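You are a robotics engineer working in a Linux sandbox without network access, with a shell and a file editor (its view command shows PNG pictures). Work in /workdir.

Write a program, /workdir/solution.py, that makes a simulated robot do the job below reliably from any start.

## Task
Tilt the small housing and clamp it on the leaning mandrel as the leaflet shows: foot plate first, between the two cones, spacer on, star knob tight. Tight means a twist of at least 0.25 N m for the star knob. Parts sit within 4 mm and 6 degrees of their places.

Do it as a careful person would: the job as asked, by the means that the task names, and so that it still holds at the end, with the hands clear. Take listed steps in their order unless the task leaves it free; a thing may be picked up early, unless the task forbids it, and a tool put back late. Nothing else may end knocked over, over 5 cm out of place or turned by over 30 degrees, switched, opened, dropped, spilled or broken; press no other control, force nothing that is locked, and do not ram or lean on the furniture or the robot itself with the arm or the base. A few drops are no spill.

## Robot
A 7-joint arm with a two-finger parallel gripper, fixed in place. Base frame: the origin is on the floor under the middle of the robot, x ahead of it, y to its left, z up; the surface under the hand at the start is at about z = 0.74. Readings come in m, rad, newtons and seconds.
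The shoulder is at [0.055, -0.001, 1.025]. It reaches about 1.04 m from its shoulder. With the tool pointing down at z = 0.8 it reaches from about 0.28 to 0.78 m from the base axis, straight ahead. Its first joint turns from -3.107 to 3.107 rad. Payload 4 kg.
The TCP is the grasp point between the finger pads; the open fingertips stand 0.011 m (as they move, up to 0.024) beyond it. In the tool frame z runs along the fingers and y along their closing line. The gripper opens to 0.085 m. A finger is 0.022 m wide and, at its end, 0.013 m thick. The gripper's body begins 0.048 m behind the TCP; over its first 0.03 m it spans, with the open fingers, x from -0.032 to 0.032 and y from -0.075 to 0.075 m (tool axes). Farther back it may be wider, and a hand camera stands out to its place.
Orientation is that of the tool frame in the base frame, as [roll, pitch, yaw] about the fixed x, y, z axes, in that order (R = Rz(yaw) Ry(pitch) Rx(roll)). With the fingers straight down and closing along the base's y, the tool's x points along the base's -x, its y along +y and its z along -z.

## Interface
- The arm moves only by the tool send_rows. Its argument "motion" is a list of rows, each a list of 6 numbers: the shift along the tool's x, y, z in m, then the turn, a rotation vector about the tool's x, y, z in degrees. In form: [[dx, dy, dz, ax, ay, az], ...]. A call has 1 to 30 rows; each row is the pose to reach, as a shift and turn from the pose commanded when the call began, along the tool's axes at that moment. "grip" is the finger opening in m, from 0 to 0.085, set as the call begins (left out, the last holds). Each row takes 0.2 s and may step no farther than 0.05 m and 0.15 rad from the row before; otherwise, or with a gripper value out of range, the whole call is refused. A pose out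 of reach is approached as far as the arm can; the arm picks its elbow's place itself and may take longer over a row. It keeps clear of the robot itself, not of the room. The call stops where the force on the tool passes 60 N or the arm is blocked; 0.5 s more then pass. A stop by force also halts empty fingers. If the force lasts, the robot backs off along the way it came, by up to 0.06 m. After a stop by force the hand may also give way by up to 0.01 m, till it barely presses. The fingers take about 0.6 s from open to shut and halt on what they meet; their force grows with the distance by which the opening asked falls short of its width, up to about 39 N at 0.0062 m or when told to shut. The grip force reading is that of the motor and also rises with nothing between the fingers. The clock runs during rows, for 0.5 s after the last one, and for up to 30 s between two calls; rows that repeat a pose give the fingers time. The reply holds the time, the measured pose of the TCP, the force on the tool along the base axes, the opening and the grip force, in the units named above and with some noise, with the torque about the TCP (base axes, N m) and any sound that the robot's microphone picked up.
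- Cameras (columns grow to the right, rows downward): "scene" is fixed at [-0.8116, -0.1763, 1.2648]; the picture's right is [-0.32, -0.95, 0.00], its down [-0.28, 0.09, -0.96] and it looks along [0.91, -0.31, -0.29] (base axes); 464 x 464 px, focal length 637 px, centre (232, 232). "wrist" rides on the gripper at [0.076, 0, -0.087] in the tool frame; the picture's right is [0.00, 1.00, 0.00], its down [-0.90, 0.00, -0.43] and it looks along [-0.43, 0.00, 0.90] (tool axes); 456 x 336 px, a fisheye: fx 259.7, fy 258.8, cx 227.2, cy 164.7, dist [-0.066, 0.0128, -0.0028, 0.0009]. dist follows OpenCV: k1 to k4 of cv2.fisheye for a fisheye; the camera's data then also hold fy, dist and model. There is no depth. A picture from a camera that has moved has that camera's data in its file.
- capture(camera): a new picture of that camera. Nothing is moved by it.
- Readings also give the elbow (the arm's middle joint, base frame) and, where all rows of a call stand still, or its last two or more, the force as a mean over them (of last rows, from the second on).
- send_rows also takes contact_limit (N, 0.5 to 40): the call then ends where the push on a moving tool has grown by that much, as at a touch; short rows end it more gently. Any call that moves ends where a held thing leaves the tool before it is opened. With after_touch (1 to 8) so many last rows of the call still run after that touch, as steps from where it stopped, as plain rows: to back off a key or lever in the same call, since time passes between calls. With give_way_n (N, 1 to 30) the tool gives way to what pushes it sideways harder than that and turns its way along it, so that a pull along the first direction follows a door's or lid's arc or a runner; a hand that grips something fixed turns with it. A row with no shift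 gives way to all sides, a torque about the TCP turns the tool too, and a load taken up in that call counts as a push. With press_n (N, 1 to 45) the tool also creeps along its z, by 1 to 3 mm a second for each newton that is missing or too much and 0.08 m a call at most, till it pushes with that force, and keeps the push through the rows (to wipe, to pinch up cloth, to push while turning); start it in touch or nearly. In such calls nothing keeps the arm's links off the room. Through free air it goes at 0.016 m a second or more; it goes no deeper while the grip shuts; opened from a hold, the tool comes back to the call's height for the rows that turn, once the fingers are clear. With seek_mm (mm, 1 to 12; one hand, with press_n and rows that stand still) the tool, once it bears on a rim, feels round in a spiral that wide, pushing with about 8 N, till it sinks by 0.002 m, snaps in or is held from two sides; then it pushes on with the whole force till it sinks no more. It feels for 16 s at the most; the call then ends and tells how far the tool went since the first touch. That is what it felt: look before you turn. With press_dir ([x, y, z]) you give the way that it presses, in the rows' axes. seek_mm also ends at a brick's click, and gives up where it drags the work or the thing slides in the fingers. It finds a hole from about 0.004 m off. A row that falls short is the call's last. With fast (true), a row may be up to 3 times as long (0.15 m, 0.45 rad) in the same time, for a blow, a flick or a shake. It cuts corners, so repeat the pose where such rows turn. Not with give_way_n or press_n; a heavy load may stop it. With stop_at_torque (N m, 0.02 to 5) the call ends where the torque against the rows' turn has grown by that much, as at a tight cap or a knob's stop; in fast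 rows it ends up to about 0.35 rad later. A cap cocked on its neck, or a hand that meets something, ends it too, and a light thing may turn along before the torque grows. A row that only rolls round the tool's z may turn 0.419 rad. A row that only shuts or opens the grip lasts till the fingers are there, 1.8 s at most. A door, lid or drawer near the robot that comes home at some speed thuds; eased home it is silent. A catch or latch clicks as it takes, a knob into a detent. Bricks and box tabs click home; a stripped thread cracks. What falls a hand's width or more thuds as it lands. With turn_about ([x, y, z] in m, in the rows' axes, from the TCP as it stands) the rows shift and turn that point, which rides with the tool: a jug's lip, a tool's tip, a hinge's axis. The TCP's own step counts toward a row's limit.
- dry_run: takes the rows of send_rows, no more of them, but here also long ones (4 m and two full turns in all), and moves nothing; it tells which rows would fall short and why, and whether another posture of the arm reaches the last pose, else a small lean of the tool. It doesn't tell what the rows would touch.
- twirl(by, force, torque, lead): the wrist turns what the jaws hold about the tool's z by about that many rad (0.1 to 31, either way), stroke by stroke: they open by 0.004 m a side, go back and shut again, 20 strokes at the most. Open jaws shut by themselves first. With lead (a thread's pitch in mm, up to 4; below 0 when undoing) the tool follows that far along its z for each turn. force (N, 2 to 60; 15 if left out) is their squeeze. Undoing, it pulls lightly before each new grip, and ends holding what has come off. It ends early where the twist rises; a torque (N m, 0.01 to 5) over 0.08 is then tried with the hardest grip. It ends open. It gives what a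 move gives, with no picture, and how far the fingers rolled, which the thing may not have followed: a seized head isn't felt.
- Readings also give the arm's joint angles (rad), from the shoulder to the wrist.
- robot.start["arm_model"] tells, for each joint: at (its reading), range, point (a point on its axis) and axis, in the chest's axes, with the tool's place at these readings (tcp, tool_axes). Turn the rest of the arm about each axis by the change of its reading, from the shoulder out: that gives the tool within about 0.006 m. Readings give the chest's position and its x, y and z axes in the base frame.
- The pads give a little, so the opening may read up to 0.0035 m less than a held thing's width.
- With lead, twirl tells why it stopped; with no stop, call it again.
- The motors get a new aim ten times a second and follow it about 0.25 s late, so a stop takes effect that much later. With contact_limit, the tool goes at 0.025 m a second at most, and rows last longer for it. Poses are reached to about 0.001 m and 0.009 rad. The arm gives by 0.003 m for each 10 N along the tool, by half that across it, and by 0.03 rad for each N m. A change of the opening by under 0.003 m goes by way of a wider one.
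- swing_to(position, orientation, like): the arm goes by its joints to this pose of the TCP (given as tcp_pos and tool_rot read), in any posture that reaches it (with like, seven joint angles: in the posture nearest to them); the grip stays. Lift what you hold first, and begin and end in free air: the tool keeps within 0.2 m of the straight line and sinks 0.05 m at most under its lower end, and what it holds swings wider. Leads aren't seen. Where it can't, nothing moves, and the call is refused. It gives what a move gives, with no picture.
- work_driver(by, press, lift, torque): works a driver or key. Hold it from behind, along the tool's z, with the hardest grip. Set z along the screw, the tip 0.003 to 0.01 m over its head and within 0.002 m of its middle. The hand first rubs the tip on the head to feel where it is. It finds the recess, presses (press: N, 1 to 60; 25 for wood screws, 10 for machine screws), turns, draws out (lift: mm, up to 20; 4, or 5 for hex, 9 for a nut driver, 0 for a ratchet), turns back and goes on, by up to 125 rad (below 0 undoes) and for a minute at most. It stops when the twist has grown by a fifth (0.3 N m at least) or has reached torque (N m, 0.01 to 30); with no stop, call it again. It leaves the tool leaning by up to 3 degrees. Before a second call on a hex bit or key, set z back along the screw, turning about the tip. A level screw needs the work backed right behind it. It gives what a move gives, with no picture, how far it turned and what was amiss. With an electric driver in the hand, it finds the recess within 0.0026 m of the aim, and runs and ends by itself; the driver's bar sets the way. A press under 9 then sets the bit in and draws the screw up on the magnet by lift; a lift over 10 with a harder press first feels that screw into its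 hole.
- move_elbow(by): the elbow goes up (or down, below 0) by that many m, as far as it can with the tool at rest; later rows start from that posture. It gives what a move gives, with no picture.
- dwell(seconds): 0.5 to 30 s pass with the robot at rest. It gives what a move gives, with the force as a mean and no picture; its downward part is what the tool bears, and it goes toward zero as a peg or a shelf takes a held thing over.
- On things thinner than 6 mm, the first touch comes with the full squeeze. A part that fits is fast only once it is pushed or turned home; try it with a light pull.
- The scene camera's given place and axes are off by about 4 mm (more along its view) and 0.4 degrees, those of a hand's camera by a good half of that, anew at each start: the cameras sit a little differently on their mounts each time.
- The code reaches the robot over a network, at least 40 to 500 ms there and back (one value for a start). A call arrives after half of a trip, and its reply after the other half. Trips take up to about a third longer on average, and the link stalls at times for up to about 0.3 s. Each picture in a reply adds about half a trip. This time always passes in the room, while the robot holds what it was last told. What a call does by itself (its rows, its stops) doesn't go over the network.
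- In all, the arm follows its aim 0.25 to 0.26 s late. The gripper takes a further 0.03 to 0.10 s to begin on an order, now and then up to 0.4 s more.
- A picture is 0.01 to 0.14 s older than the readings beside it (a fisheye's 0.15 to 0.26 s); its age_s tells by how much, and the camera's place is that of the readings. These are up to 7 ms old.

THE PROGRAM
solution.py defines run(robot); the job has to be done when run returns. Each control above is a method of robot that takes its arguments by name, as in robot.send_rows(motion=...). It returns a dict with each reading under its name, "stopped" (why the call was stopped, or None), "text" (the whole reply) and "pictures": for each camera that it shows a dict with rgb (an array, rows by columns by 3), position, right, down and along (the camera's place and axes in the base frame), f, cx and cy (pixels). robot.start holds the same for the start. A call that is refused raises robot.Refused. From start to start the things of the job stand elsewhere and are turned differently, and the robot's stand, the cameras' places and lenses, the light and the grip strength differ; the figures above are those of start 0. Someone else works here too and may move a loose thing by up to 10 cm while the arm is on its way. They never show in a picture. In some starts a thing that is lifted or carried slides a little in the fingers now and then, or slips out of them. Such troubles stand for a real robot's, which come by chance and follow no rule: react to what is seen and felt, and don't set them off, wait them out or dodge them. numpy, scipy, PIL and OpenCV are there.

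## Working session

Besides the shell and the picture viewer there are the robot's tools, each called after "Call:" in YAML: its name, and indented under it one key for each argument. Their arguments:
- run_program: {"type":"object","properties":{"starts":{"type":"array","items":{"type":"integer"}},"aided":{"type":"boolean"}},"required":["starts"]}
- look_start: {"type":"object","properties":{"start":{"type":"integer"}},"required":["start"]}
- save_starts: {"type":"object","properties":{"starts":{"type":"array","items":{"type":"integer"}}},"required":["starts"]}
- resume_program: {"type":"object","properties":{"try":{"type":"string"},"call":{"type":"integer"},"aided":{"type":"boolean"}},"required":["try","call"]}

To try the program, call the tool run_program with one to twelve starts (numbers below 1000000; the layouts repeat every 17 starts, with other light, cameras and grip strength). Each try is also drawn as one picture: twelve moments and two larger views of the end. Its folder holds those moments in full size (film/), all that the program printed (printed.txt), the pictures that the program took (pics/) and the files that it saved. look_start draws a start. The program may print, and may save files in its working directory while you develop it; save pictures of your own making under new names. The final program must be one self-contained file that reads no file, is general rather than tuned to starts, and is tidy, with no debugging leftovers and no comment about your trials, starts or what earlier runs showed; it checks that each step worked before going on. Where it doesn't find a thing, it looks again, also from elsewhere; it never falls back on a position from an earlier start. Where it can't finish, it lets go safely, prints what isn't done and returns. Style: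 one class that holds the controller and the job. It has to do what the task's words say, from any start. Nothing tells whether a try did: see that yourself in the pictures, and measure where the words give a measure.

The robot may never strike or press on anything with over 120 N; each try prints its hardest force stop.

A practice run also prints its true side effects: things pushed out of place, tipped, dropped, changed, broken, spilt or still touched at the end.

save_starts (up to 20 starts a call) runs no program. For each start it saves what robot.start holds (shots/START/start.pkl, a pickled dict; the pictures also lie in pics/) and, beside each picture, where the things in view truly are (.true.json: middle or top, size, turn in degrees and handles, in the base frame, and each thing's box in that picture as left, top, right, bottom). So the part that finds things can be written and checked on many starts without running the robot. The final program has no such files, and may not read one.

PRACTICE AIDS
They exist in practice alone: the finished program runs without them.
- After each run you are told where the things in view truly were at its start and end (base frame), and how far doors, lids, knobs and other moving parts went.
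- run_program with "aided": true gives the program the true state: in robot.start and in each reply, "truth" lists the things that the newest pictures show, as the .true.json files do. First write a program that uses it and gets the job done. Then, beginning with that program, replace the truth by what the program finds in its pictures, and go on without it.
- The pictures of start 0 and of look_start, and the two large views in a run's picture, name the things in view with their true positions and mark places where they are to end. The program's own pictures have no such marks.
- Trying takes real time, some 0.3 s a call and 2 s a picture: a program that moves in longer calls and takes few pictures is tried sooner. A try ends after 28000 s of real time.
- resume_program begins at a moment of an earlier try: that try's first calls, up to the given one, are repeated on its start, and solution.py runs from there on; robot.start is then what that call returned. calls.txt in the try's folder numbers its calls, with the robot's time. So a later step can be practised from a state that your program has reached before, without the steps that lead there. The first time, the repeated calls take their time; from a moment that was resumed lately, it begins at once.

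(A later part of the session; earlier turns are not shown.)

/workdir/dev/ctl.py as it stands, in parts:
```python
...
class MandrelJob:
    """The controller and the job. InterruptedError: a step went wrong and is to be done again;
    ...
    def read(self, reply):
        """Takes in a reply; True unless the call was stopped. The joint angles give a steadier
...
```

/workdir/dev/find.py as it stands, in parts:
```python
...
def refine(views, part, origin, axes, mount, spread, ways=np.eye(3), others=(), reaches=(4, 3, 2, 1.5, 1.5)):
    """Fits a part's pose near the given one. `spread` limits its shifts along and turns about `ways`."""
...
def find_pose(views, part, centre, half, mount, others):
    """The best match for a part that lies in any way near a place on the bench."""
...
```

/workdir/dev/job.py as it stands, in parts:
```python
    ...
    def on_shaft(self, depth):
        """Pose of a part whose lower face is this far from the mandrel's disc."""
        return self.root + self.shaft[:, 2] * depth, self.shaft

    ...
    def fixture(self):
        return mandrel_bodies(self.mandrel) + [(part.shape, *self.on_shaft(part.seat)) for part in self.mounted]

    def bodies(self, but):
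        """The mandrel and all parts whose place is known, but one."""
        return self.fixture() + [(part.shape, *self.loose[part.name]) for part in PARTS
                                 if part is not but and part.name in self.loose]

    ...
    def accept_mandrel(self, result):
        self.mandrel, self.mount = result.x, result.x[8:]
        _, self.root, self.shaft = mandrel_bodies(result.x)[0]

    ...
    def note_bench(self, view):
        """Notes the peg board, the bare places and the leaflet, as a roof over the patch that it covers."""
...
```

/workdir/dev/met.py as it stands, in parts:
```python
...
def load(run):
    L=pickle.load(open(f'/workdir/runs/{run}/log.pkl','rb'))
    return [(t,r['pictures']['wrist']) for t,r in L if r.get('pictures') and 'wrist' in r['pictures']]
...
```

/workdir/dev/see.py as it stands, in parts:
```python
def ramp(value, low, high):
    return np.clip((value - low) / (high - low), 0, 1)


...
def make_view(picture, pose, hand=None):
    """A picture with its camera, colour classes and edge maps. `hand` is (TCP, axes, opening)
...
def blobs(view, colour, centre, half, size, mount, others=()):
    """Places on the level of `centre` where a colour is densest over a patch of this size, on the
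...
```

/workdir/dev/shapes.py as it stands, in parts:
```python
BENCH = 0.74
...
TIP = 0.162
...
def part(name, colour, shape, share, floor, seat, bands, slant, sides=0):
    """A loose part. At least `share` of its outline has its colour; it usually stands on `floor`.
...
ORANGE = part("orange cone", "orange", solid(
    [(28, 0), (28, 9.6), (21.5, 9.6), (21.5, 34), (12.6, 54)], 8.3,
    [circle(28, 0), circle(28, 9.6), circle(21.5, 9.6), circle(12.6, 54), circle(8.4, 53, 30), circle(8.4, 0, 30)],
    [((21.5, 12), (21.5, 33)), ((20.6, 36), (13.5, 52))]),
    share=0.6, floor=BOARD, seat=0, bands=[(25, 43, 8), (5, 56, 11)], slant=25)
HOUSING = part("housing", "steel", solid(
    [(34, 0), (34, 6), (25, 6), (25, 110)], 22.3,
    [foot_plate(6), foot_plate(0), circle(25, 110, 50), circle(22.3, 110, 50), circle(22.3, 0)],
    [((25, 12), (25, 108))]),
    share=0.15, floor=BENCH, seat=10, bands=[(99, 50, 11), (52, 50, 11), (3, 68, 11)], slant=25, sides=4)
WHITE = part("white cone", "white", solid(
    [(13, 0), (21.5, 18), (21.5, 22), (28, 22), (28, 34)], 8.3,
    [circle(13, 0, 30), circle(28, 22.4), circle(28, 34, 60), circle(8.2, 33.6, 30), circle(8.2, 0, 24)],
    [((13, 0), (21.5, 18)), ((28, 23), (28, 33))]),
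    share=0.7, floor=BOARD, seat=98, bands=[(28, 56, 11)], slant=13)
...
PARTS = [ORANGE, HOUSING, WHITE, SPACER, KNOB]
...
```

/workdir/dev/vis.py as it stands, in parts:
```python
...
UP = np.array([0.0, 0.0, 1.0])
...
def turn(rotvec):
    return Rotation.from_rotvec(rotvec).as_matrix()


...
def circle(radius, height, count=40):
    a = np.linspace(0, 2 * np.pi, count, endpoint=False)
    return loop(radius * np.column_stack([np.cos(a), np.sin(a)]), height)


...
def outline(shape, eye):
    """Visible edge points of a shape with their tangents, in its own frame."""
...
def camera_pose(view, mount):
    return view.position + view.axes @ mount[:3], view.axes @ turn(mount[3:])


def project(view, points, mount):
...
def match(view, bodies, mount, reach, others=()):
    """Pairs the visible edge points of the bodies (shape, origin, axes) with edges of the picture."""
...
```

```bash
cd /workdir/runs; cut -c1-170 018_start7/full.txt | grep -v -e push -e tighten | sed -n '12,200p'
```

```text
81 t206  plan housing [ 73.  648.3 839. ] tilt 0 band 99 slant 0 lean 0 cost 0.00
86 t223  plan housing [ 72.6 648.7 838.2] tilt 0 band 99 slant -0 lean -0 cost -0.15
94 t237  take True 0.05 26.9 [ -0.7  -0.3 109.5]
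98 t249  hold [ -0.6   0.2 110.4] moved [-0.7  0.8  0.9] [ 0.2  0.5 -0.3] err [-0.6  1.   0.7]
113 t282 SEAT housing 11.1 merit 0.76 skew 4 true [-1.5 -0.1 11.9] tilt 50
113 t282  plan white cone [378.9 261.  777.2] tilt 0 band 28 slant -0 lean -0 cost 0.00
118 t295  plan white cone [377.7 260.9 777. ] tilt 0 band 28 slant -0 lean -0 cost -0.15
125 t308  take True 0.0551 27.1 [ 0.4  0.6 37.7]
    # 126 310.5 carry/put_on row 11: the held thing left the tool; t F2 {}
Trouble: the white cone slipped out of the fingers.
136 t331  examine white cone True tilt 178 err [0.3 0.1 1.3] ([0.38, 0.45, 0.757], 180)
136 t331  plan white cone [379.9 450.  747.4] tilt 178 band 28 slant 138 lean -43 cost 6.41
141 t344  plan white cone [379.  451.5 745.9] tilt 179 band 28 slant 144 lean -37 cost 6.47
141 t344  plan white cone [379.  451.5 745.9] tilt 179 band 28 slant 144 lean -37 cost 6.47
146 t356  plan white cone [378.1 450.9 744.6] tilt 179 band 28 slant 144 lean -37 cost 6.51
153 t369  take True 0.0543 26.8 [-10.4   1.1  -1.6]
153 t369  setdown [205.2 471.5 773.8] slant 143 lean 69
158 t393  hold [-9.8  1.2 -0. ] moved [ 3.2  0.2 -0.6] [-0.1  7.   0.3] err [ 0.2 -0.1 -0.2]
    # 159 396.7 set_down/fetch row 12: the force on the tool changed b F1 {}
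162 t402  set [ 2.7  1.6  1.2  1.7 -0.2  0.8 -1.7]
    # 163 404.9 travel/look_at/examine  F1 {'out of reach, approa': 'row 11 (row 11: joint 6 at its end (1 is at the shoulder); short by 0.015 m and 0.0 rad)'}
172 t432  examine white cone True tilt 54 err [-1.2  0.9  0.3] ([0.212, 0.474, 0.76], 55)
172 t432  plan white cone [219.6 476.6 766.7] tilt 54 band 28 slant 78 lean 24 cost 3.72
177 t447  plan white cone [219.3 476.4 766.1] tilt 54 band 28 slant 78 lean 24 cost 3.53
187 t464  take True 0.0554 26.6 [-27.4  -0.3  15.3]
187 t464  setdown [195.7 469.4 773.8] slant 78 lean 69
190 t472  hold [-27.5   0.2  15.3] moved [-0.2  0.7 -0.7] [0.  1.3 0.2] err [-1.2  0.3  0.7]
    # 191 476.4 set_down/fetch row 12: the force on the tool changed b F1 {}
194 t481  set [ 2.1  1.1  0.1  1.6  1.   1.3 -2.8]
    # 195 486.1 travel/look_at/examine  F0 {'out of reach, approa': 'row 11 (row 11: joint 6 at its end (1 is at the shoulder); short by 0.016 m and 0.017 rad)'}
    # 196 489.0 travel/look_at/examine  F0 {'out of reach, approa': 'row 10 (row 10: joint 1, 6 at its end (1 is at the shoulder); short by 0.024 m and 0.122 rad)'}
    # 197 491.2 travel/look_at/examine  F1 {'out of reach, approa': "row 7 (row 7: the arm would meet the robot's body; short by 0.02 m and 0.07 rad)"}
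205 t515  examine white cone True tilt 0 err [-1.1  1.1  0. ] ([0.199, 0.469, 0.757], 0)
205 t515  plan white cone [197.9 470.1 768. ] tilt 0 band 28 slant 0 lean 0 cost 0.02
211 t530  plan white cone [198.5 469.9 768. ] tilt 0 band 28 slant 0 lean -0 cost -0.12
218 t543  take True 0.0556 26.3 [ 0.2  0.5 37.1]
221 t551  hold [-0.6  0.5 37.9] moved [-0.4 -0.1  0.8] [-0.1 -0.8 -0. ] err [-0.8  0.   1.7]
234 t578 SEAT white cone 100.0 merit 0.56 skew 0 true [-0.3 -0.4 99.8] tilt 50
234 t578  plan spacer [433.9 193.1 758.3] tilt 0 band 10 slant -0 lean -0 cost 0.14
239 t589  plan spacer [433.1 192.7 758.3] tilt 0 band 10 slant 0 lean -0 cost 0.06
    # 249 606.1 take/fetch row 4: the held thing left the tool; th F1 {}
Trouble: the spacer slipped out of the fingers.
259 t627  examine spacer True tilt 0 err [-0.4  1.7  0. ] ([0.434, 0.19, 0.757], 0)
259 t627  plan spacer [433.6 191.7 758.5] tilt 0 band 10 slant 0 lean 0 cost 0.16
264 t641  plan spacer [433.6 190.  758.4] tilt 0 band 10 slant 0 lean -0 cost 0.02
274 t657  take True 0.0303 27.0 [-0.3 -0.2 27.9]
    # 275 660.4 carry/put_on row 10: the held thing left the tool; t F1 {}
Trouble: the spacer slipped out of the fingers.
285 t681  examine spacer True tilt 90 err [-0.2  1.4 -0.1] ([0.426, 0.217, 0.764], 90)
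285 t681  plan spacer [426.3 217.  763.9] tilt 90 band 10 slant 60 lean -30 cost 3.53
290 t692  plan spacer [426.3 217.  763.2] tilt 90 band 10 slant 60 lean -30 cost 3.36
296 t703  take True 0.0299 27.0 [-8.9  0.6 22.9]
296 t703  setdown [588.3 185.2 763.7] slant 60 lean 60
299 t711  hold [-7.6  0.3 22.9] moved [ 0.8 -0.2 -0.6] [0.  4.3 0.1] err [-1.3  0.5 -1.5]
    # 300 714.8 set_down/fetch row 12: the force on the tool changed b F1 {}
303 t720  set [ 1.1  1.5  1.1  0.6 -0.2  1.7 -2. ]
    # 304 723.2 travel/look_at/examine  F0 {'out of reach, approa': 'row 8 (row 8: joint 6 at its end (1 is at the shoulder); short by 0.022 m and 0.0 rad)'}
    # 305 724.3 travel/look_at/examine  F1 {'out of reach, approa': 'row 1 (row 1: joint 6 at its end (1 is at the shoulder); short by 0.025 m and 0.017 rad)'}
313 t743  examine spacer True tilt 0 err [0.1 0.3 0. ] ([0.591, 0.168, 0.748], 0)
313 t743  plan spacer [591.1 168.3 749.5] tilt 0 band 10 slant 0 lean 0 cost 0.00
318 t755  plan spacer [589.7 168.6 749.1] tilt 0 band 10 slant -0 lean -0 cost -0.13
326 t769  take True 0.03 26.7 [ 0.1  0.3 27.6]
329 t778  hold [-2.4  0.3 29.1] moved [-1.9  0.   1.5] [-0.  -3.7 -0. ] err [-1.3 -0.2  2.1]
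339 t797 SEAT spacer 133.1 merit 0.84 skew 0 true [ -0.6  -0.3 134.1] tilt 50
339 t797  plan star knob [484.3 305.9 759. ] tilt 0 band 21 slant -0 lean -0 cost 0.00
344 t808  plan star knob [486.8 304.3 759.1] tilt 0 band 21 slant 0 lean 0 cost -0.15
354 t824  take True 0.0481 26.5 [-1.5  1.3 29.9]
357 t832  hold [ 0.1  0.4 29.4] moved [ 1.2 -0.8 -0.5] [ 0.1  1.3 -0.1] err [-0.8  0.4  1.5]
    # 362 840.2 start_thread/put_on row 6: the force on the tool changed by F1 {}
372 t870 SEAT star knob 157.6 merit 0.87 skew -42 true [ -0.6  -0.1 159.2] tilt 50
393 t1073 SEAT star knob 149.5 merit 0.86 skew 25 true [ -0.5   0.  149.7] tilt 50
Done: the housing is clamped on the mandrel and the star knob is tight.
cpu 58
```

```bash
cd /workdir/runs; grep -h SEAT 018_*/full.txt 017_*/full.txt| awk '{$1="";$2="";print}' | sort | awk '{k=$2; print}' | cut -c1-90 | python3 -c "
import sys,re,collections,numpy as np
D=collections.defaultdict(list)
for l in sys.stdin:
    m=re.match(r'\s*SEAT (\D+) ([\d.]+) merit ([\d.]+) skew (\S+) true \[(.*)\]',l)
    if not m: print(l.strip()); continue
    t=[float(x) for x in m[5].split()]; D[m[1]+('*' if t[2]>155 else '')].append([float(m[2]),float(m[3]),float(m[4]),t[2],float(m[2])-t[2]])
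np.set_printoptions(precision=2,suppress=True)
for k,v in D.items(): v=np.array(v); print(k,len(v),'min',v.min(0),'max',v.max(0))
"; grep -h -e 'out of reach' -e 'False' 018_*/full.txt | cut -c1-170; grep -h 'take True' 018_*/full.txt | awk '{print $6}' | sort -n | head -3
```

```text
housing 17 min [10.5   0.59 -7.   11.6  -1.4 ] max [13.9   0.86  4.   13.5   0.8 ]
orange cone 16 min [ 1.3   0.72  0.    1.1  -1.  ] max [3.5  0.87 0.   3.2  1.8 ]
spacer 16 min [132.4    0.77   0.   133.4   -1.8 ] max [135.3    0.96   0.   135.4    1.1 ]
star knob 16 min [148.8    0.54 -45.   149.1   -0.8 ] max [151.     0.94  25.   151.1    1.3 ]
star knob* 16 min [157.6    0.64 -42.   158.6   -1.8 ] max [161.1    0.97  24.   161.5    0.5 ]
white cone 16 min [99.3   0.46  0.   99.8  -1.4 ] max [101.2    0.82   0.   101.8    1.1 ]
120 t208  take False 0.0465 0.0 
76 t123  push 9.0 False 18.6 F [-0.6  0.5 -1. ] q [ 0.1 -1.2  0.7]
    # 127 213.8 travel/look_at/examine  F1 {'out of reach, approa': 'row 9 (row 9: joint 6 at its end (1 is at the shoulder); short by 0.009 m and 0.017 rad)'}
    # 128 214.6 travel/look_at/examine  F1 {'out of reach, approa': 'row 1 (row 1: joint 6 at its end (1 is at the shoulder); short by 0.008 m and 0.052 rad)'}
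    # 129 222.3 travel/look_at/examine  F1 {'out of reach, approa': 'row 22 (row 22: joint 7 at its end (1 is at the shoulder); short by 0.006 m and 0.052 rad)'}
135 t266  push 131.0 False 139.4 F [ 2.1  0.7 -0.1] q [-0.4 -1.1  2.3]
148 t295  take False 0.0642 0.0 
97 t170  push 9.0 False 16.7 F [-1.7  0.4 -1.9] q [-0.4 -1.   0.7]
54 t114  take False 0.0671 0.1 
68 t159  examine housing False False ([0.073, 0.648, 0.795], 0)
    # 163 404.9 travel/look_at/examine  F1 {'out of reach, approa': 'row 11 (row 11: joint 6 at its end (1 is at the shoulder); short by 0.015 m and 0.0 rad)'}
    # 195 486.1 travel/look_at/examine  F0 {'out of reach, approa': 'row 11 (row 11: joint 6 at its end (1 is at the shoulder); short by 0.016 m and 0.017 rad)'}
    # 196 489.0 travel/look_at/examine  F0 {'out of reach, approa': 'row 10 (row 10: joint 1, 6 at its end (1 is at the shoulder); short by 0.024 m and 0.122 rad)'}
    # 197 491.2 travel/look_at/examine  F1 {'out of reach, approa': "row 7 (row 7: the arm would meet the robot's body; short by 0.02 m and 0.07 rad)"}
    # 304 723.2 travel/look_at/examine  F0 {'out of reach, approa': 'row 8 (row 8: joint 6 at its end (1 is at the shoulder); short by 0.022 m and 0.0 rad)'}
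    # 305 724.3 travel/look_at/examine  F1 {'out of reach, approa': 'row 1 (row 1: joint 6 at its end (1 is at the shoulder); short by 0.025 m and 0.017 rad)'}
76 t132  push 9.0 False 14.0 F [-0.7 -0.7  1.3] q [ 0.6 -1.4  0.8]
0.1
1.6
3.5
```

```bash
cd /workdir/runs; python3 - <<'E'
import pickle,glob,numpy as np
np.set_printoptions(suppress=True,precision=2,linewidth=200)
C=pickle.load(open('018_start7/calls.pkl','rb'))
for n,who,name,kw,r in C:
    if 190<=n<=200 or 160<=n<=166: print(n,who[:20],name,r['tcp_pos'],np.array(r['tool_rot']),r['elbow'],np.array(r['joint angles']),r['stopped'],[(k,v) for k,v in r.items() if k.startswith('out')])
for f in sorted(glob.glob('01[78]_*/calls.pkl')):
    C=pickle.load(open(f,'rb')); e=np.array([r['elbow'] for *_,r in C]); F=max(np.linalg.norm(r['contact_force']) for *_,r in C)
    print(f,e[:,2].min(),round(F),sum(c[2]=='swing_to' for c in C))
E
grep -n -B3 -A8 'take False' 018_start11/full.txt 018_start14/full.txt | cut -c1-180
```

```text
160 pause/set_down send_rows [0.206, 0.4707, 0.7674] [-3.13 -1.2   0.06] [-0.2838, 0.2375, 0.9993] [ 2.55  1.62  1.19  1.72 -0.24  0.68 -1.72] None []
161 grip/let_go/set_down send_rows [0.206, 0.4707, 0.7674] [-3.13 -1.2   0.06] [-0.2838, 0.2375, 0.9993] [ 2.55  1.62  1.19  1.72 -0.24  0.68 -1.72] None []
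162 back_off/set_down send_rows [0.1408, 0.4657, 0.7929] [-3.12 -1.2   0.05] [-0.3089, 0.2026, 1.02] [ 2.66  1.57  1.21  1.68 -0.22  0.85 -1.74] None []
163 travel/look_at/exami send_rows [-0.2077, 0.4278, 1.0217] [-3.13 -1.2   0.06] [-0.319, 0.1465, 1.1323] [ 2.8   1.3   1.26  0.69  0.    2.05 -1.75] None [('out of reach, approached as far as the arm can', 'row 11 (row 11: joint 6 at its end (1 is at the shoulder); short by 0.015 m and 0.0 rad)')]
164 swing/travel/look_at swing_to [0.1535, 0.5585, 1.0301] [3.14 0.3  2.18] [0.0787, 0.3187, 1.3007] [1.52 0.86 0.06 0.62 0.15 1.88 0.74] None []
165 travel/look_at/exami send_rows [0.181, 0.5241, 0.8804] [3.14 0.3  2.18] [0.0965, 0.3137, 1.3033] [1.48 0.84 0.04 1.15 0.18 1.38 0.68] None []
166 pause/look_at/examin send_rows [0.1812, 0.5242, 0.8805] [3.14 0.3  2.18] [0.0919, 0.3132, 1.3076] [1.48 0.84 0.04 1.15 0.18 1.38 0.68] None []
191 set_down/fetch send_rows [0.1945, 0.4679, 0.7725] [-3.13 -1.2   0.06] [-0.0859, 0.3611, 1.1833] [ 1.97  1.18  0.12  1.7   1.16  1.2  -2.83] stopped in row 12: the force on the tool changed by as much as was asked; the commanded pose now lies on the row's line, as far along as the tool got []
192 pause/set_down send_rows [0.1945, 0.4678, 0.7725] [-3.13 -1.2   0.06] [-0.0859, 0.3611, 1.1833] [ 1.97  1.18  0.12  1.7   1.16  1.2  -2.83] None []
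193 grip/let_go/set_down send_rows [0.1971, 0.4687, 0.7722] [-3.13 -1.2   0.06] [-0.088, 0.361, 1.1862] [ 1.97  1.18  0.12  1.7   1.16  1.19 -2.83] None []
194 back_off/set_down send_rows [0.131, 0.4651, 0.7974] [-3.13 -1.2   0.06] [-0.1176, 0.3383, 1.2012] [ 2.06  1.13  0.07  1.64  1.05  1.31 -2.77] None []
195 travel/look_at/exami send_rows [-0.2082, 0.4275, 1.0228] [-3.13 -1.19  0.06] [-0.3131, 0.1493, 1.1466] [ 2.78  1.26  1.14  0.68  0.09  2.05 -1.8 ] None [('out of reach, approached as far as the arm can', 'row 11 (row 11: joint 6 at its end (1 is at the shoulder); short by 0.016 m and 0.017 rad)')]
196 travel/look_at/exami send_rows [-0.1469, 0.2859, 1.1521] [ 2.   -0.47  1.46] [-0.2314, 0.0304, 1.3265] [ 3.06  0.76  0.84  1.23  0.48  2.05 -0.95] None [('out of reach, approached as far as the arm can', 'row 10 (row 10: joint 1, 6 at its end (1 is at the shoulder); short by 0.024 m and 0.122 rad)')]
197 travel/look_at/exami send_rows [-0.0013, 0.3944, 1.0253] [ 2.45 -0.01  1.69] [-0.1064, 0.0981, 1.3971] [ 2.63  0.47  0.67  1.65  0.39  1.35 -0.43] None [('out of reach, approached as far as the arm can', "row 7 (row 7: the arm would meet the robot's body; short by 0.02 m and 0.07 rad)")]
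198 pause/look_at/examin send_rows [-0.0017, 0.3944, 1.0254] [ 2.45 -0.01  1.69] [-0.1067, 0.0978, 1.4] [ 2.63  0.47  0.67  1.65  0.39  1.35 -0.43] None []
200 travel/look_at/exami send_rows [0.1664, 0.3793, 1.0322] [ 3.14  0.   -0.73] [-0.1214, 0.2721, 1.2946] [ 2.21  0.87  1.9   1.68 -0.83  1.75 -1.07] None []
017_start0/calls.pkl 0.986 9 4
017_start1/calls.pkl 1.1649 8 1
017_start3/calls.pkl 1.1657 7 0
017_start8/calls.pkl 1.2012 9 1
018_start10/calls.pkl 1.2236 9 2
018_start11/calls.pkl 0.9984 9 3
018_start12/calls.pkl 1.2713 7 1
018_start13/calls.pkl 1.2177 7 2
018_start14/calls.pkl 1.1648 8 2
018_start15/calls.pkl 1.1766 9 1
018_start16/calls.pkl 1.2083 6 0
018_start2/calls.pkl 1.2631 8 0
018_start4/calls.pkl 1.2519 15 2
018_start6/calls.pkl 1.2145 8 0
018_start7/calls.pkl 0.9993 6 5
018_start9/calls.pkl 1.2088 13 0
```

```bash
cd /workdir/runs; for f in $(grep -l 'take False' 018_*/full.txt); do echo $f; grep -B3 -A7 'take False' $f | cut -c1-170; done; grep -A12 'push 131.0 False' 018_*/full.txt | cut -c1-170; grep -B8 'push 131.0 False' 018_*/full.txt | cut -c1-170
```

```text
018_start10/full.txt
112 t193  plan spacer [ 460.7 -314.4  758.2] tilt 0 band 10 slant -0 lean 0 cost 0.25
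117 t202  plan spacer [ 461.3 -315.5  758.2] tilt 0 band 10 slant 0 lean 0 cost 0.10
    # 119 206.5 take/fetch row 9: the force on the tool changed by F2 {}
120 t208  take False 0.0465 0.0 
120 t208  plan spacer [ 461.3 -315.5  758.2] tilt 0 band 10 slant -0 lean 0 cost 1.57
125 t218  plan spacer [ 452.7 -287.5  758.1] tilt 0 band 10 slant -0 lean 0 cost 0.61
125 t218  plan spacer [ 452.7 -287.5  758.1] tilt 0 band 10 slant -0 lean 0 cost 0.61
130 t228  plan spacer [ 452.2 -286.3  757.8] tilt 0 band 10 slant 0 lean 0 cost 0.59
137 t238  take True 0.03 44.9 [ 0.4 -0.1 28.6]
141 t248  hold [-1.   0.  29.9] moved [-0.9  0.2  1.2] [ 0.  -3.4  0. ] err [-1.8  0.2  2.9]
144 t253  push 142.0 True 140.7 F [-2.5  0.   0.8] q [-0.4 -1.1  2.5]
018_start15/full.txt
140 t276  plan star knob [647.7 379.8 760.9] tilt 0 band 21 slant 0 lean -0 cost 0.00
145 t287  plan star knob [648.1 378.1 760.7] tilt 0 band 21 slant 0 lean 0 cost -0.15
    # 147 292.4 take/fetch row 9: the force on the tool changed by F2 {}
148 t295  take False 0.0642 0.0 
148 t295  plan star knob [648.1 378.1 760.7] tilt 0 band 21 slant 0 lean 0 cost 0.12
153 t304  plan star knob [624.7 425.3 761.3] tilt 0 band 21 slant 6 lean 6 cost 0.11
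153 t304  plan star knob [624.7 425.3 761.3] tilt 0 band 21 slant 6 lean 6 cost 0.11
158 t311  plan star knob [625.  425.1 761.3] tilt 0 band 21 slant 6 lean 6 cost 0.11
167 t325  take True 0.0478 24.7 [-2.2 -0.3 31.7]
170 t333  hold [-2.7  0.3 31.2] moved [-0.7  0.5 -0.6] [ 0.   0.5 -0.3] err [ 1.7 -0.3  1.8]
    # 174 339.4 start_thread/put_on row 5: the force on the tool changed by F1 {}
018_start7/full.txt
44 t94 SEAT orange cone 1.3 merit 0.85 skew 0 true [-0.6  0.1  1.5] tilt 50
44 t94  plan housing [141.5 619.  839. ] tilt 0 band 99 slant 0 lean 0 cost 0.00
49 t104  plan housing [140.5 619.1 838.5] tilt 0 band 99 slant -0 lean -0 cost -0.15
54 t114  take False 0.0671 0.1 
68 t159  examine housing False False ([0.073, 0.648, 0.795], 0)
81 t206  examine housing True tilt 0 err [0.  0.3 0. ] ([0.073, 0.648, 0.795], 0)
81 t206  plan housing [ 73.  648.3 839. ] tilt 0 band 99 slant 0 lean 0 cost 0.00
86 t223  plan housing [ 72.6 648.7 838.2] tilt 0 band 99 slant -0 lean -0 cost -0.15
94 t237  take True 0.05 26.9 [ -0.7  -0.3 109.5]
98 t249  hold [ -0.6   0.2 110.4] moved [-0.7  0.8  0.9] [ 0.2  0.5 -0.3] err [-0.6  1.   0.7]
104 t260  push 137.0 True 136.8 F [-1.1 -0.2 -1.1] q [ 0.5 -1.2  0.6]
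018_start15/full.txt:135 t266  push 131.0 False 139.4 F [ 2.1  0.7 -0.1] q [-0.4 -1.1  2.3]
018_start15/full.txt-140 t276 SEAT spacer 134.9 merit 0.94 skew 0 true [ -1.1   0.5 135.4] tilt 50
018_start15/full.txt-140 t276  plan star knob [647.7 379.8 760.9] tilt 0 band 21 slant 0 lean -0 cost 0.00
018_start15/full.txt-145 t287  plan star knob [648.1 378.1 760.7] tilt 0 band 21 slant 0 lean 0 cost -0.15
018_start15/full.txt-    # 147 292.4 take/fetch row 9: the force on the tool changed by F2 {}
018_start15/full.txt-148 t295  take False 0.0642 0.0 
018_start15/full.txt-148 t295  plan star knob [648.1 378.1 760.7] tilt 0 band 21 slant 0 lean 0 cost 0.12
018_start15/full.txt-153 t304  plan star knob [624.7 425.3 761.3] tilt 0 band 21 slant 6 lean 6 cost 0.11
018_start15/full.txt-153 t304  plan star knob [624.7 425.3 761.3] tilt 0 band 21 slant 6 lean 6 cost 0.11
018_start15/full.txt-158 t311  plan star knob [625.  425.1 761.3] tilt 0 band 21 slant 6 lean 6 cost 0.11
018_start15/full.txt-167 t325  take True 0.0478 24.7 [-2.2 -0.3 31.7]
018_start15/full.txt-170 t333  hold [-2.7  0.3 31.2] moved [-0.7  0.5 -0.6] [ 0.   0.5 -0.3] err [ 1.7 -0.3  1.8]
018_start15/full.txt-    # 174 339.4 start_thread/put_on row 5: the force on the tool changed by F1 {}
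018_start15/full.txt-113 t230  take True 0.0291 25.1 [ 0.5  0.2 28.8]
018_start15/full.txt-116 t237  hold [-1.2  0.1 29.9] moved [-1.2 -0.1  1.1] [ 0. -3.  0.] err [0.  1.3 1.7]
018_start15/full.txt-    # 122 247.6 push/slide_on row 9: the force on the tool changed by F1 {}
018_start15/full.txt-    # 125 252.2 push/slide_on row 4: the force on the tool changed by F0 {}
018_start15/full.txt-126 t254  push 142.0 True 144.8 F [-0.6 -0.1 -0.4] q [-0.3 -1.   2.3]
018_start15/full.txt-    # 127 255.3 push/seat row 3: the force on the tool changed by F2 {}
018_start15/full.txt-    # 130 259.4 push/seat row 2: the force on the tool changed by F1 {}
018_start15/full.txt-    # 133 263.4 push/seat row 2: the force on the tool changed by F4 {}
018_start15/full.txt:135 t266  push 131.0 False 139.4 F [ 2.1  0.7 -0.1] q [-0.4 -1.1  2.3]
```

```bash
cd /workdir/dev; cat t11.py | head -40; cat met.py | head -30; python3 - <<'E'
import pickle
L=pickle.load(open('/workdir/runs/018_start7/log.pkl','rb'))
for k,(w,r) in enumerate(L[:26]): print(k,w,r.get('job') and r['job']['n'])
E
```

```text
from ds import *
import sys
C=cases(); R={(r[0],r[1]):r for r in pickle.load(open('t10.pkl','rb'))}
def over(v,bodies,mount,centre,Rr,Z=400):
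    p=project(v,centre,mount).round().astype(int); k=Z/(2*Rr)
    im=cv2.resize(cv2.copyMakeBorder(v.rgb,Rr,Rr,Rr,Rr,0)[p[1]:p[1]+2*Rr,p[0]:p[0]+2*Rr],(Z,Z),interpolation=cv2.INTER_CUBIC).copy()
    eye=camera_pose(v,mount)[0]
    for sh,o,a in bodies:
        l,_=outline(sh,(eye-o)@a)
        for q in (project(v,o+l@a.T,mount)-p+Rr+0.5)*k: cv2.circle(im,(int(q[0]),int(q[1])),1,(255,0,255),-1)
    return im
if __name__=='__main__':
  ims=[]
  for run,nm,k in [('14','star knob',0),('15','star knob',1),('17','star knob',0),('10','star knob',0),('10','housing',0),('2','housing',0),('14','housing',0),('5','housing',0),('1','white cone',1),('3','white cone',1),('10','orange cone',0),('17','orange cone',1)]:
    c=[c for c in C if c['run']=='016_start'+run and c['name']==nm][0]; r=R[c['run'],nm]; part=BY[nm]
    ims.append(over(c['near'][k],[(part.shape,r[2],r[3])],c['job']['mandrel'][8:],np.array(c['truth']['centre']),65 if nm=='housing' else 40))
  cv2.imwrite('a.png',np.vstack([np.hstack(ims[i:i+4]) for i in range(0,12,4)])[...,::-1])
from lib import *
import sys
def load(run):
    L=pickle.load(open(f'/workdir/runs/{run}/log.pkl','rb'))
    return [(t,r['pictures']['wrist']) for t,r in L if r.get('pictures') and 'wrist' in r['pictures']]
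def basis(a):
    u=unit(np.cross(a,[0.13,0.21,1.0]) if abs(a[2])<0.9 else np.cross(a,[1,0,0])); return u,np.cross(a,u)
def overlay(p,o,a,prof,box=None,sc=5,pad=10):
    o=np.array(o,float);a=unit(a);u,v=basis(a);t=np.linspace(0,2*np.pi,48)
    C=[project(p,o+a*h*1e-3+r*1e-3*(np.outer(np.cos(t),u)+np.outer(np.sin(t),v))) for r,h in prof]
    A=np.vstack(C); x0,y0=np.maximum(A.min(0)-pad,0).astype(int); x1,y1=(A.max(0)+pad).astype(int)
    im=cv2.resize(np.ascontiguousarray(p['rgb'][y0:y1,x0:x1,::-1]),None,fx=sc,fy=sc,interpolation=cv2.INTER_CUBIC)
    for c in C:
        for q in c: cv2.circle(im,tuple(np.round((q-[x0,y0]+0.5)*sc-0.5).astype(int)),1,(255,0,255),-1)
    return im
def tile(L,out,W=1500):
    rows=[];cur=[];w=0
    for a in L:
        if w+a.shape[1]>W and cur: rows.append(cur);cur=[];w=0
        cur.append(a);w+=a.shape[1]
    rows.append(cur);R=[]
    for r in rows:
        h=max(a.shape[0] for a in r); m=np.hstack([np.pad(a,((0,h-a.shape[0]),(0,0),(0,0))) for a in r]); R.append(m)
    w=max(m.shape[1] for m in R)
    cv2.imwrite(out,np.vstack([np.pad(m,((0,0),(0,w-m.shape[1]),(0,0))) for m in R]))
0 start None
1 look_around/find_mandrel 4
2 look_around/find_mandrel 7
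3 find_mandrel 11
4 find_mandrel 14
5 find_mandrel 17
6 fetch/put_on 22
7 take/fetch/put_on 26
8 measure_hold/line_up/slide_on/put_on 32
9 look_at/inspect/put_on 44
10 fetch/put_on 49
11 take/fetch/put_on 53
12 look_at/examine/locate/fetch 58
13 look_at/examine/locate/fetch 63
14 look_at/examine/locate/fetch 68
15 look_around/locate/fetch/put_on 72
16 look_at/examine/locate/fetch 76
17 look_at/examine/locate/fetch 81
18 fetch/put_on 86
19 take/fetch/put_on 90
20 measure_hold/line_up/slide_on/put_on 98
21 look_at/inspect/put_on 113
22 fetch/put_on 118
23 take/fetch/put_on 122
24 look_at/examine/locate/fetch 132
25 look_at/examine/locate/fetch 136
```

```bash
cd /workdir/dev; cat > dj.py <<'E'
import pickle,json,os,sys
exec(''.join(open(f'/workdir/dev/{f}.py').read() for f in ('vis','see','shapes','find','kin','ctl','job')))
np.set_printoptions(suppress=True,linewidth=170,precision=3)
BY={p.name:p for p in PARTS}
NAMES={'orange cone':'orange cone','housing':'small housing','white cone':'white cone','spacer':'brass spacer','star knob':'star knob'}
class Run:
    def __init__(s,run): s.name=run; s.L=pickle.load(open(f'/workdir/runs/{run}/log.pkl','rb'))
    def find(s,word): return [k for k,(w,r) in enumerate(s.L) if word in w]
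    def job(s,k):
        j=MandrelJob(Record(start=s.L[0][1])); r=s.L[k][1]; J=r['job']; j.read(r)
        if J['mandrel'] is not None: j.accept_mandrel(Record(x=J['mandrel']))
        j.loose=dict(J['loose']); j.mounted=[BY[n] for n in J['mounted']]; j.board=J['board']; j.hold=J['hold']; j.held=J['held'] and BY[J['held']]
        return j
    def view(s,k):
        j=s.job(k); return make_view(s.L[k][1]['pictures']['wrist'],(j.position+j.axes@j.camera[0],j.axes@j.camera[1]),(j.position,j.axes,j.state['opening']))
    def truth(s,k,name): return {t['name']:t for t in s.L[k][1].get('truth',[])}.get(NAMES[name])
def over(v,bodies,mount,centre,Rr,Z=400,img=None):
    p=project(v,centre,mount).round().astype(int); k=Z/(2*Rr); img=v.rgb if img is None else img
    if img.ndim==2: img=np.dstack([(img*255).astype(np.uint8)]*3)
    B=400; im=cv2.resize(cv2.copyMakeBorder(img,B,B,B,B,0)[p[1]+B-Rr:p[1]+B+Rr,p[0]+B-Rr:p[0]+B+Rr],(Z,Z),interpolation=cv2.INTER_CUBIC).copy()
    eye=camera_pose(v,mount)[0]
    for sh,o,a in bodies:
        l,_=outline(sh,(eye-o)@a)
        for q in (project(v,o+l@a.T,mount)-p+Rr+0.5)*k: cv2.circle(im,(int(q[0]),int(q[1])),1,(255,0,255),-1)
    return im
def sheet(ims,n,out='/workdir/dev/a.png'):
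    ims=list(ims)+[np.zeros_like(ims[0])]*(-len(ims)%n)
    cv2.imwrite(out,np.vstack([np.hstack(ims[i:i+n]) for i in range(0,len(ims),n)])[...,::-1])
E
cat > u1.py <<'E'
from dj import *
R=Run('018_start7'); ims=[]
j=R.job(12); place=np.array([0.1405,0.619,BENCH+0.025]); half=0.13; views=[]
for k in (12,13,14):
    v=R.view(k); views.append(v); j.note_bench(v)
    seeds=blobs(v,'steel',place,half,0.068,j.mount,j.bodies(HOUSING)); print(k,[(round(float(s),2),p) for s,p in seeds])
    seeds = [(strength - np.linalg.norm(seed - place), seed) for strength, seed in seeds if strength > 0.1]
    if seeds and half > 0.04: place, half = max(seeds, key=lambda pair: pair[0])[1], 0.04
    if k>12:
        m=find_pose(views,HOUSING,place,0.044,j.mount,j.bodies(HOUSING)); print(m.merit,m.support,m.share,m.origin,m.axes[:,2])
    ims+= [v.rgb,np.dstack([(v.classes['steel']*255).astype(np.uint8)]*3)]
sheet(ims,2)
E
python3 u1.py
```

```text
12 [(0.57, array([0.16 , 0.639, 0.765])), (0.34, array([0.051, 0.652, 0.765]))]
13 [(0.17, array([0.12 , 0.639, 0.765]))]
0.317824956498276 0.3472788631916046 0.13727799 [0.16  0.625 0.763] [-0.418  0.054  0.907]
14 [(0.04, array([0.202, 0.599, 0.765]))]
0.23090414702892303 0.23090414702892303 0.27137935 [0.162 0.63  0.762] [-0.749  0.166  0.642]
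```

View /workdir/dev/a.png

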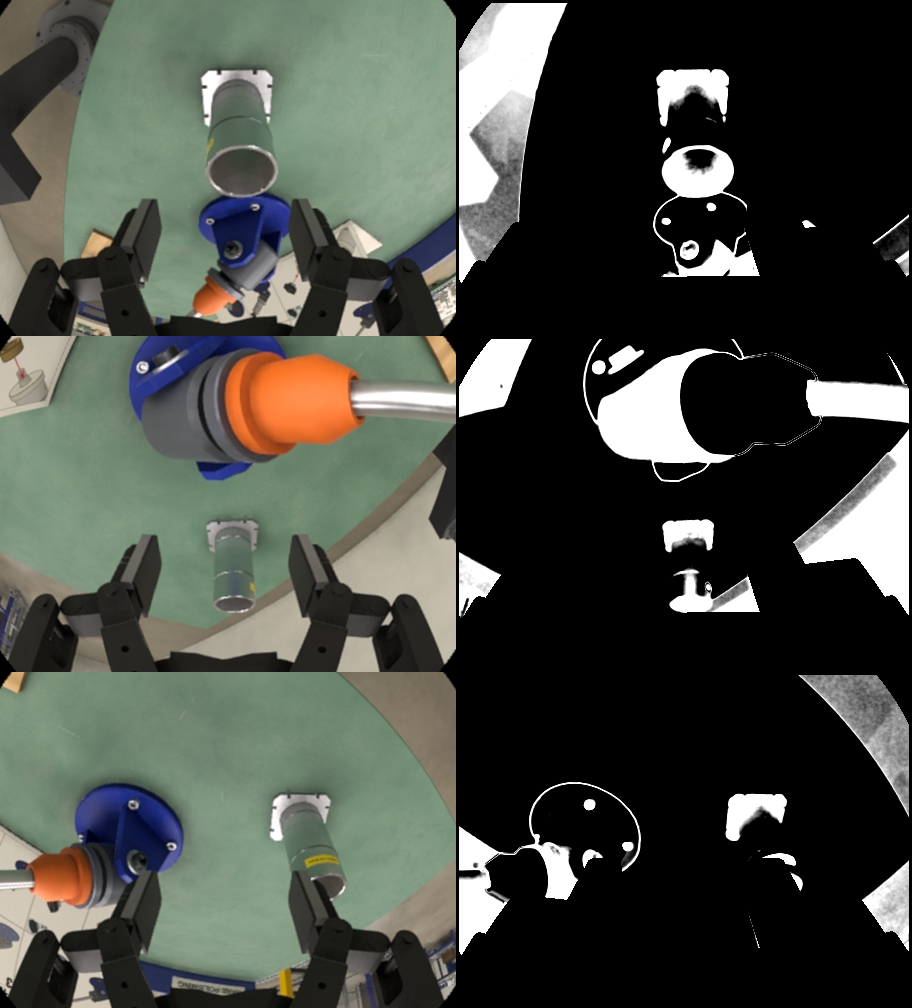

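```bash
cd /workdir/dev; cat > u2.py <<'E'
from dj import *
import glob
ims=[]
for d in sorted(glob.glob('/workdir/runs/01[78]_*')):
    R=Run(os.path.basename(d))
    for k in R.find('inspect'):
        j=R.job(k)
        if len(j.mounted)!=2: continue
        t=R.truth(k,'white cone')
        if t is None or t['centre'][2]<0.9: continue
        v=R.view(k); o,a=j.on_shaft(0.1)
        m=refine([v],WHITE,o,a,j.mount,[0.001,0.001,0.005,0.003,0.003,0.1],j.shaft,j.fixture(),(5,4,3,2,1.5,1.5))
        n=len(outline(WHITE.shape,(v.position-o)@a)[0])
        print(R.name,k,'merit %.2f support %.2f share %.2f shown %.2f'%(m.merit,m.support,m.share,m.count/n),'view.axis %.2f'%(v.axes[:,2]@j.shaft[:,2]))
        ims+=[over(v,[(WHITE.shape,m.origin,m.axes)],j.mount,o+0.02*a[:,2],55,190),over(v,[],j.mount,o+0.02*a[:,2],55,190,v.classes['white'])]
sheet(ims,8)
E
python3 u2.py
```

```text
017_start0 17 merit 0.62 support 0.72 share 0.60 shown 0.68 view.axis -0.20
017_start1 17 merit 0.64 support 0.90 share 0.50 shown 0.70 view.axis -0.05
017_start3 17 merit 0.82 support 0.93 share 0.62 shown 0.63 view.axis 0.04
017_start8 17 merit 0.59 support 0.75 share 0.55 shown 0.66 view.axis -0.04
018_start10 17 merit 0.68 support 0.80 share 0.60 shown 0.65 view.axis -0.15
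018_start11 26 merit 0.55 support 0.85 share 0.46 shown 0.68 view.axis -0.04
018_start12 17 merit 0.73 support 0.86 share 0.60 shown 0.67 view.axis 0.04
018_start13 18 merit 0.60 support 0.77 share 0.54 shown 0.70 view.axis -0.06
018_start14 35 merit 0.55 support 0.77 share 0.49 shown 0.72 view.axis -0.03
018_start15 17 merit 0.46 support 0.89 share 0.36 shown 0.62 view.axis 0.04
018_start16 17 merit 0.68 support 0.83 share 0.57 shown 0.67 view.axis -0.00
018_start2 17 merit 0.74 support 0.89 share 0.59 shown 0.62 view.axis 0.04
018_start4 21 merit 0.73 support 0.91 share 0.56 shown 0.64 view.axis 0.05
018_start6 17 merit 0.61 support 0.79 share 0.54 shown 0.66 view.axis -0.04
018_start7 40 merit 0.56 support 0.69 share 0.56 shown 0.63 view.axis -0.09
018_start9 17 merit 0.52 support 0.58 share 0.62 shown 0.70 view.axis -0.03
```

View /workdir/dev/a.png

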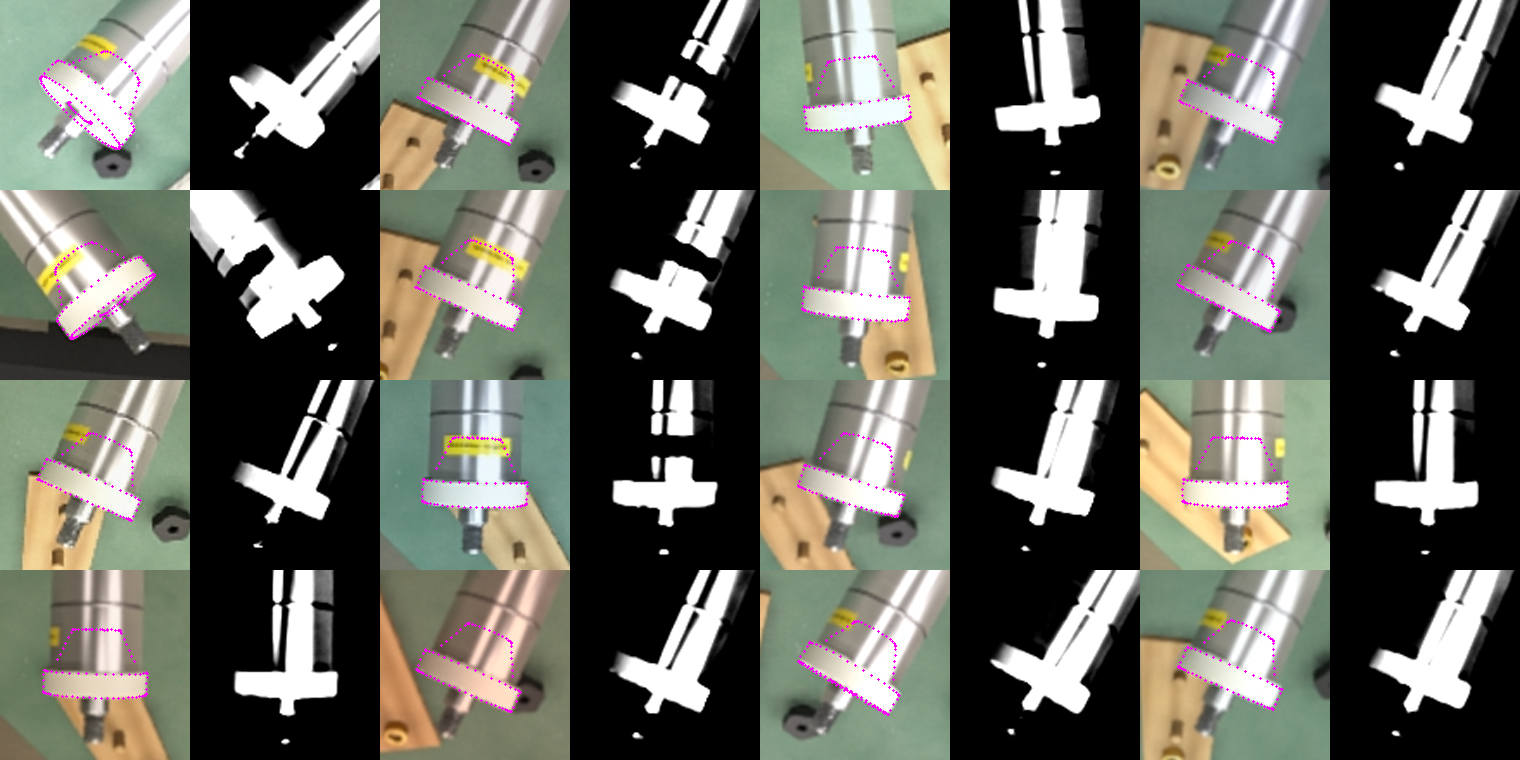

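```bash
cd /workdir/dev; cat > u3.py <<'E'
from dj import *
import glob,collections
from multiprocessing import Pool
def insp(j,view,part):
    spread = [0.005, 0.002, 0.005, 0.02, 0.06, 0.1] if part is HOUSING else [0.001, 0.001, 0.005, 0.003, 0.003, 0.1]
    M=[]
    for depth, roll in product(np.arange(part.seat, TIP, 0.007), np.arange(3 if part.sides else 1) * 2 * np.pi / 3):
        origin, axes = j.on_shaft(depth)
        m=refine([view], part, origin, axes @ turn(UP * roll / max(part.sides, 1)), j.mount,spread, j.shaft, j.fixture(), (5, 4, 3, 2, 1.5, 1.5))
        M.append((m.support,m.share/part.share,(m.origin-j.root)@j.shaft[:,2]))
    return np.array(M)
def one(d):
    R=Run(os.path.basename(d)); out=[]
    for k in R.find('inspect'):
        j=R.job(k); v=R.view(k); i=len(j.mounted); p=PARTS[i]
        out.append((p.name,True,insp(j,v,p)))
        if i<4: j.mounted.append(p); out.append((PARTS[i+1].name,False,insp(j,v,PARTS[i+1])))
    k=R.find('find_mandrel')[1]; j=R.job(k+4); out.append(('orange cone',False,insp(j,R.view(k),ORANGE)))
    return out
O=[o for x in Pool(2).map(one,sorted(glob.glob('/workdir/runs/01[78]_*'))) for o in x]
for f in (1,0.7,0.5):
  print(f)
  for p in PARTS:
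    s=lambda pres:np.array([(M[:,0]*ramp(M[:,1],0,f)).max() for n,pr,M in O if n==p.name and pr==pres])
    print('  ',p.name,'present min',np.sort(s(True))[:3],'absent max',np.sort(s(False))[-3:])
E
time python3 u3.py
```

```text
1
   orange cone present min [0.723 0.738 0.765] absent max [0. 0. 0.]
   housing present min [0.592 0.601 0.66 ] absent max [0.259 0.288 0.295]
   white cone present min [0.455 0.518 0.545] absent max [0.131 0.138 0.177]
   spacer present min [0.77  0.797 0.814] absent max [0.018 0.043 0.055]
   star knob present min [0.295 0.542 0.638] absent max [0.077 0.083 0.134]
0.7
   orange cone present min [0.723 0.738 0.765] absent max [0. 0. 0.]
   housing present min [0.592 0.601 0.66 ] absent max [0.259 0.288 0.295]
   white cone present min [0.584 0.651 0.682] absent max [0.187 0.197 0.253]
   spacer present min [0.77  0.797 0.814] absent max [0.025 0.062 0.078]
   star knob present min [0.421 0.718 0.774] absent max [0.109 0.118 0.191]
0.5
   orange cone present min [0.723 0.738 0.765] absent max [0. 0. 0.]
   housing present min [0.592 0.601 0.66 ] absent max [0.259 0.288 0.295]
   white cone present min [0.584 0.682 0.69 ] absent max [0.262 0.267 0.354]
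   spacer present min [0.77  0.797 0.814] absent max [0.036 0.087 0.11 ]
   star knob present min [0.589 0.718 0.78 ] absent max [0.153 0.165 0.268]
real	0m35.412s
user	1m7.060s
sys	0m0.814s
```

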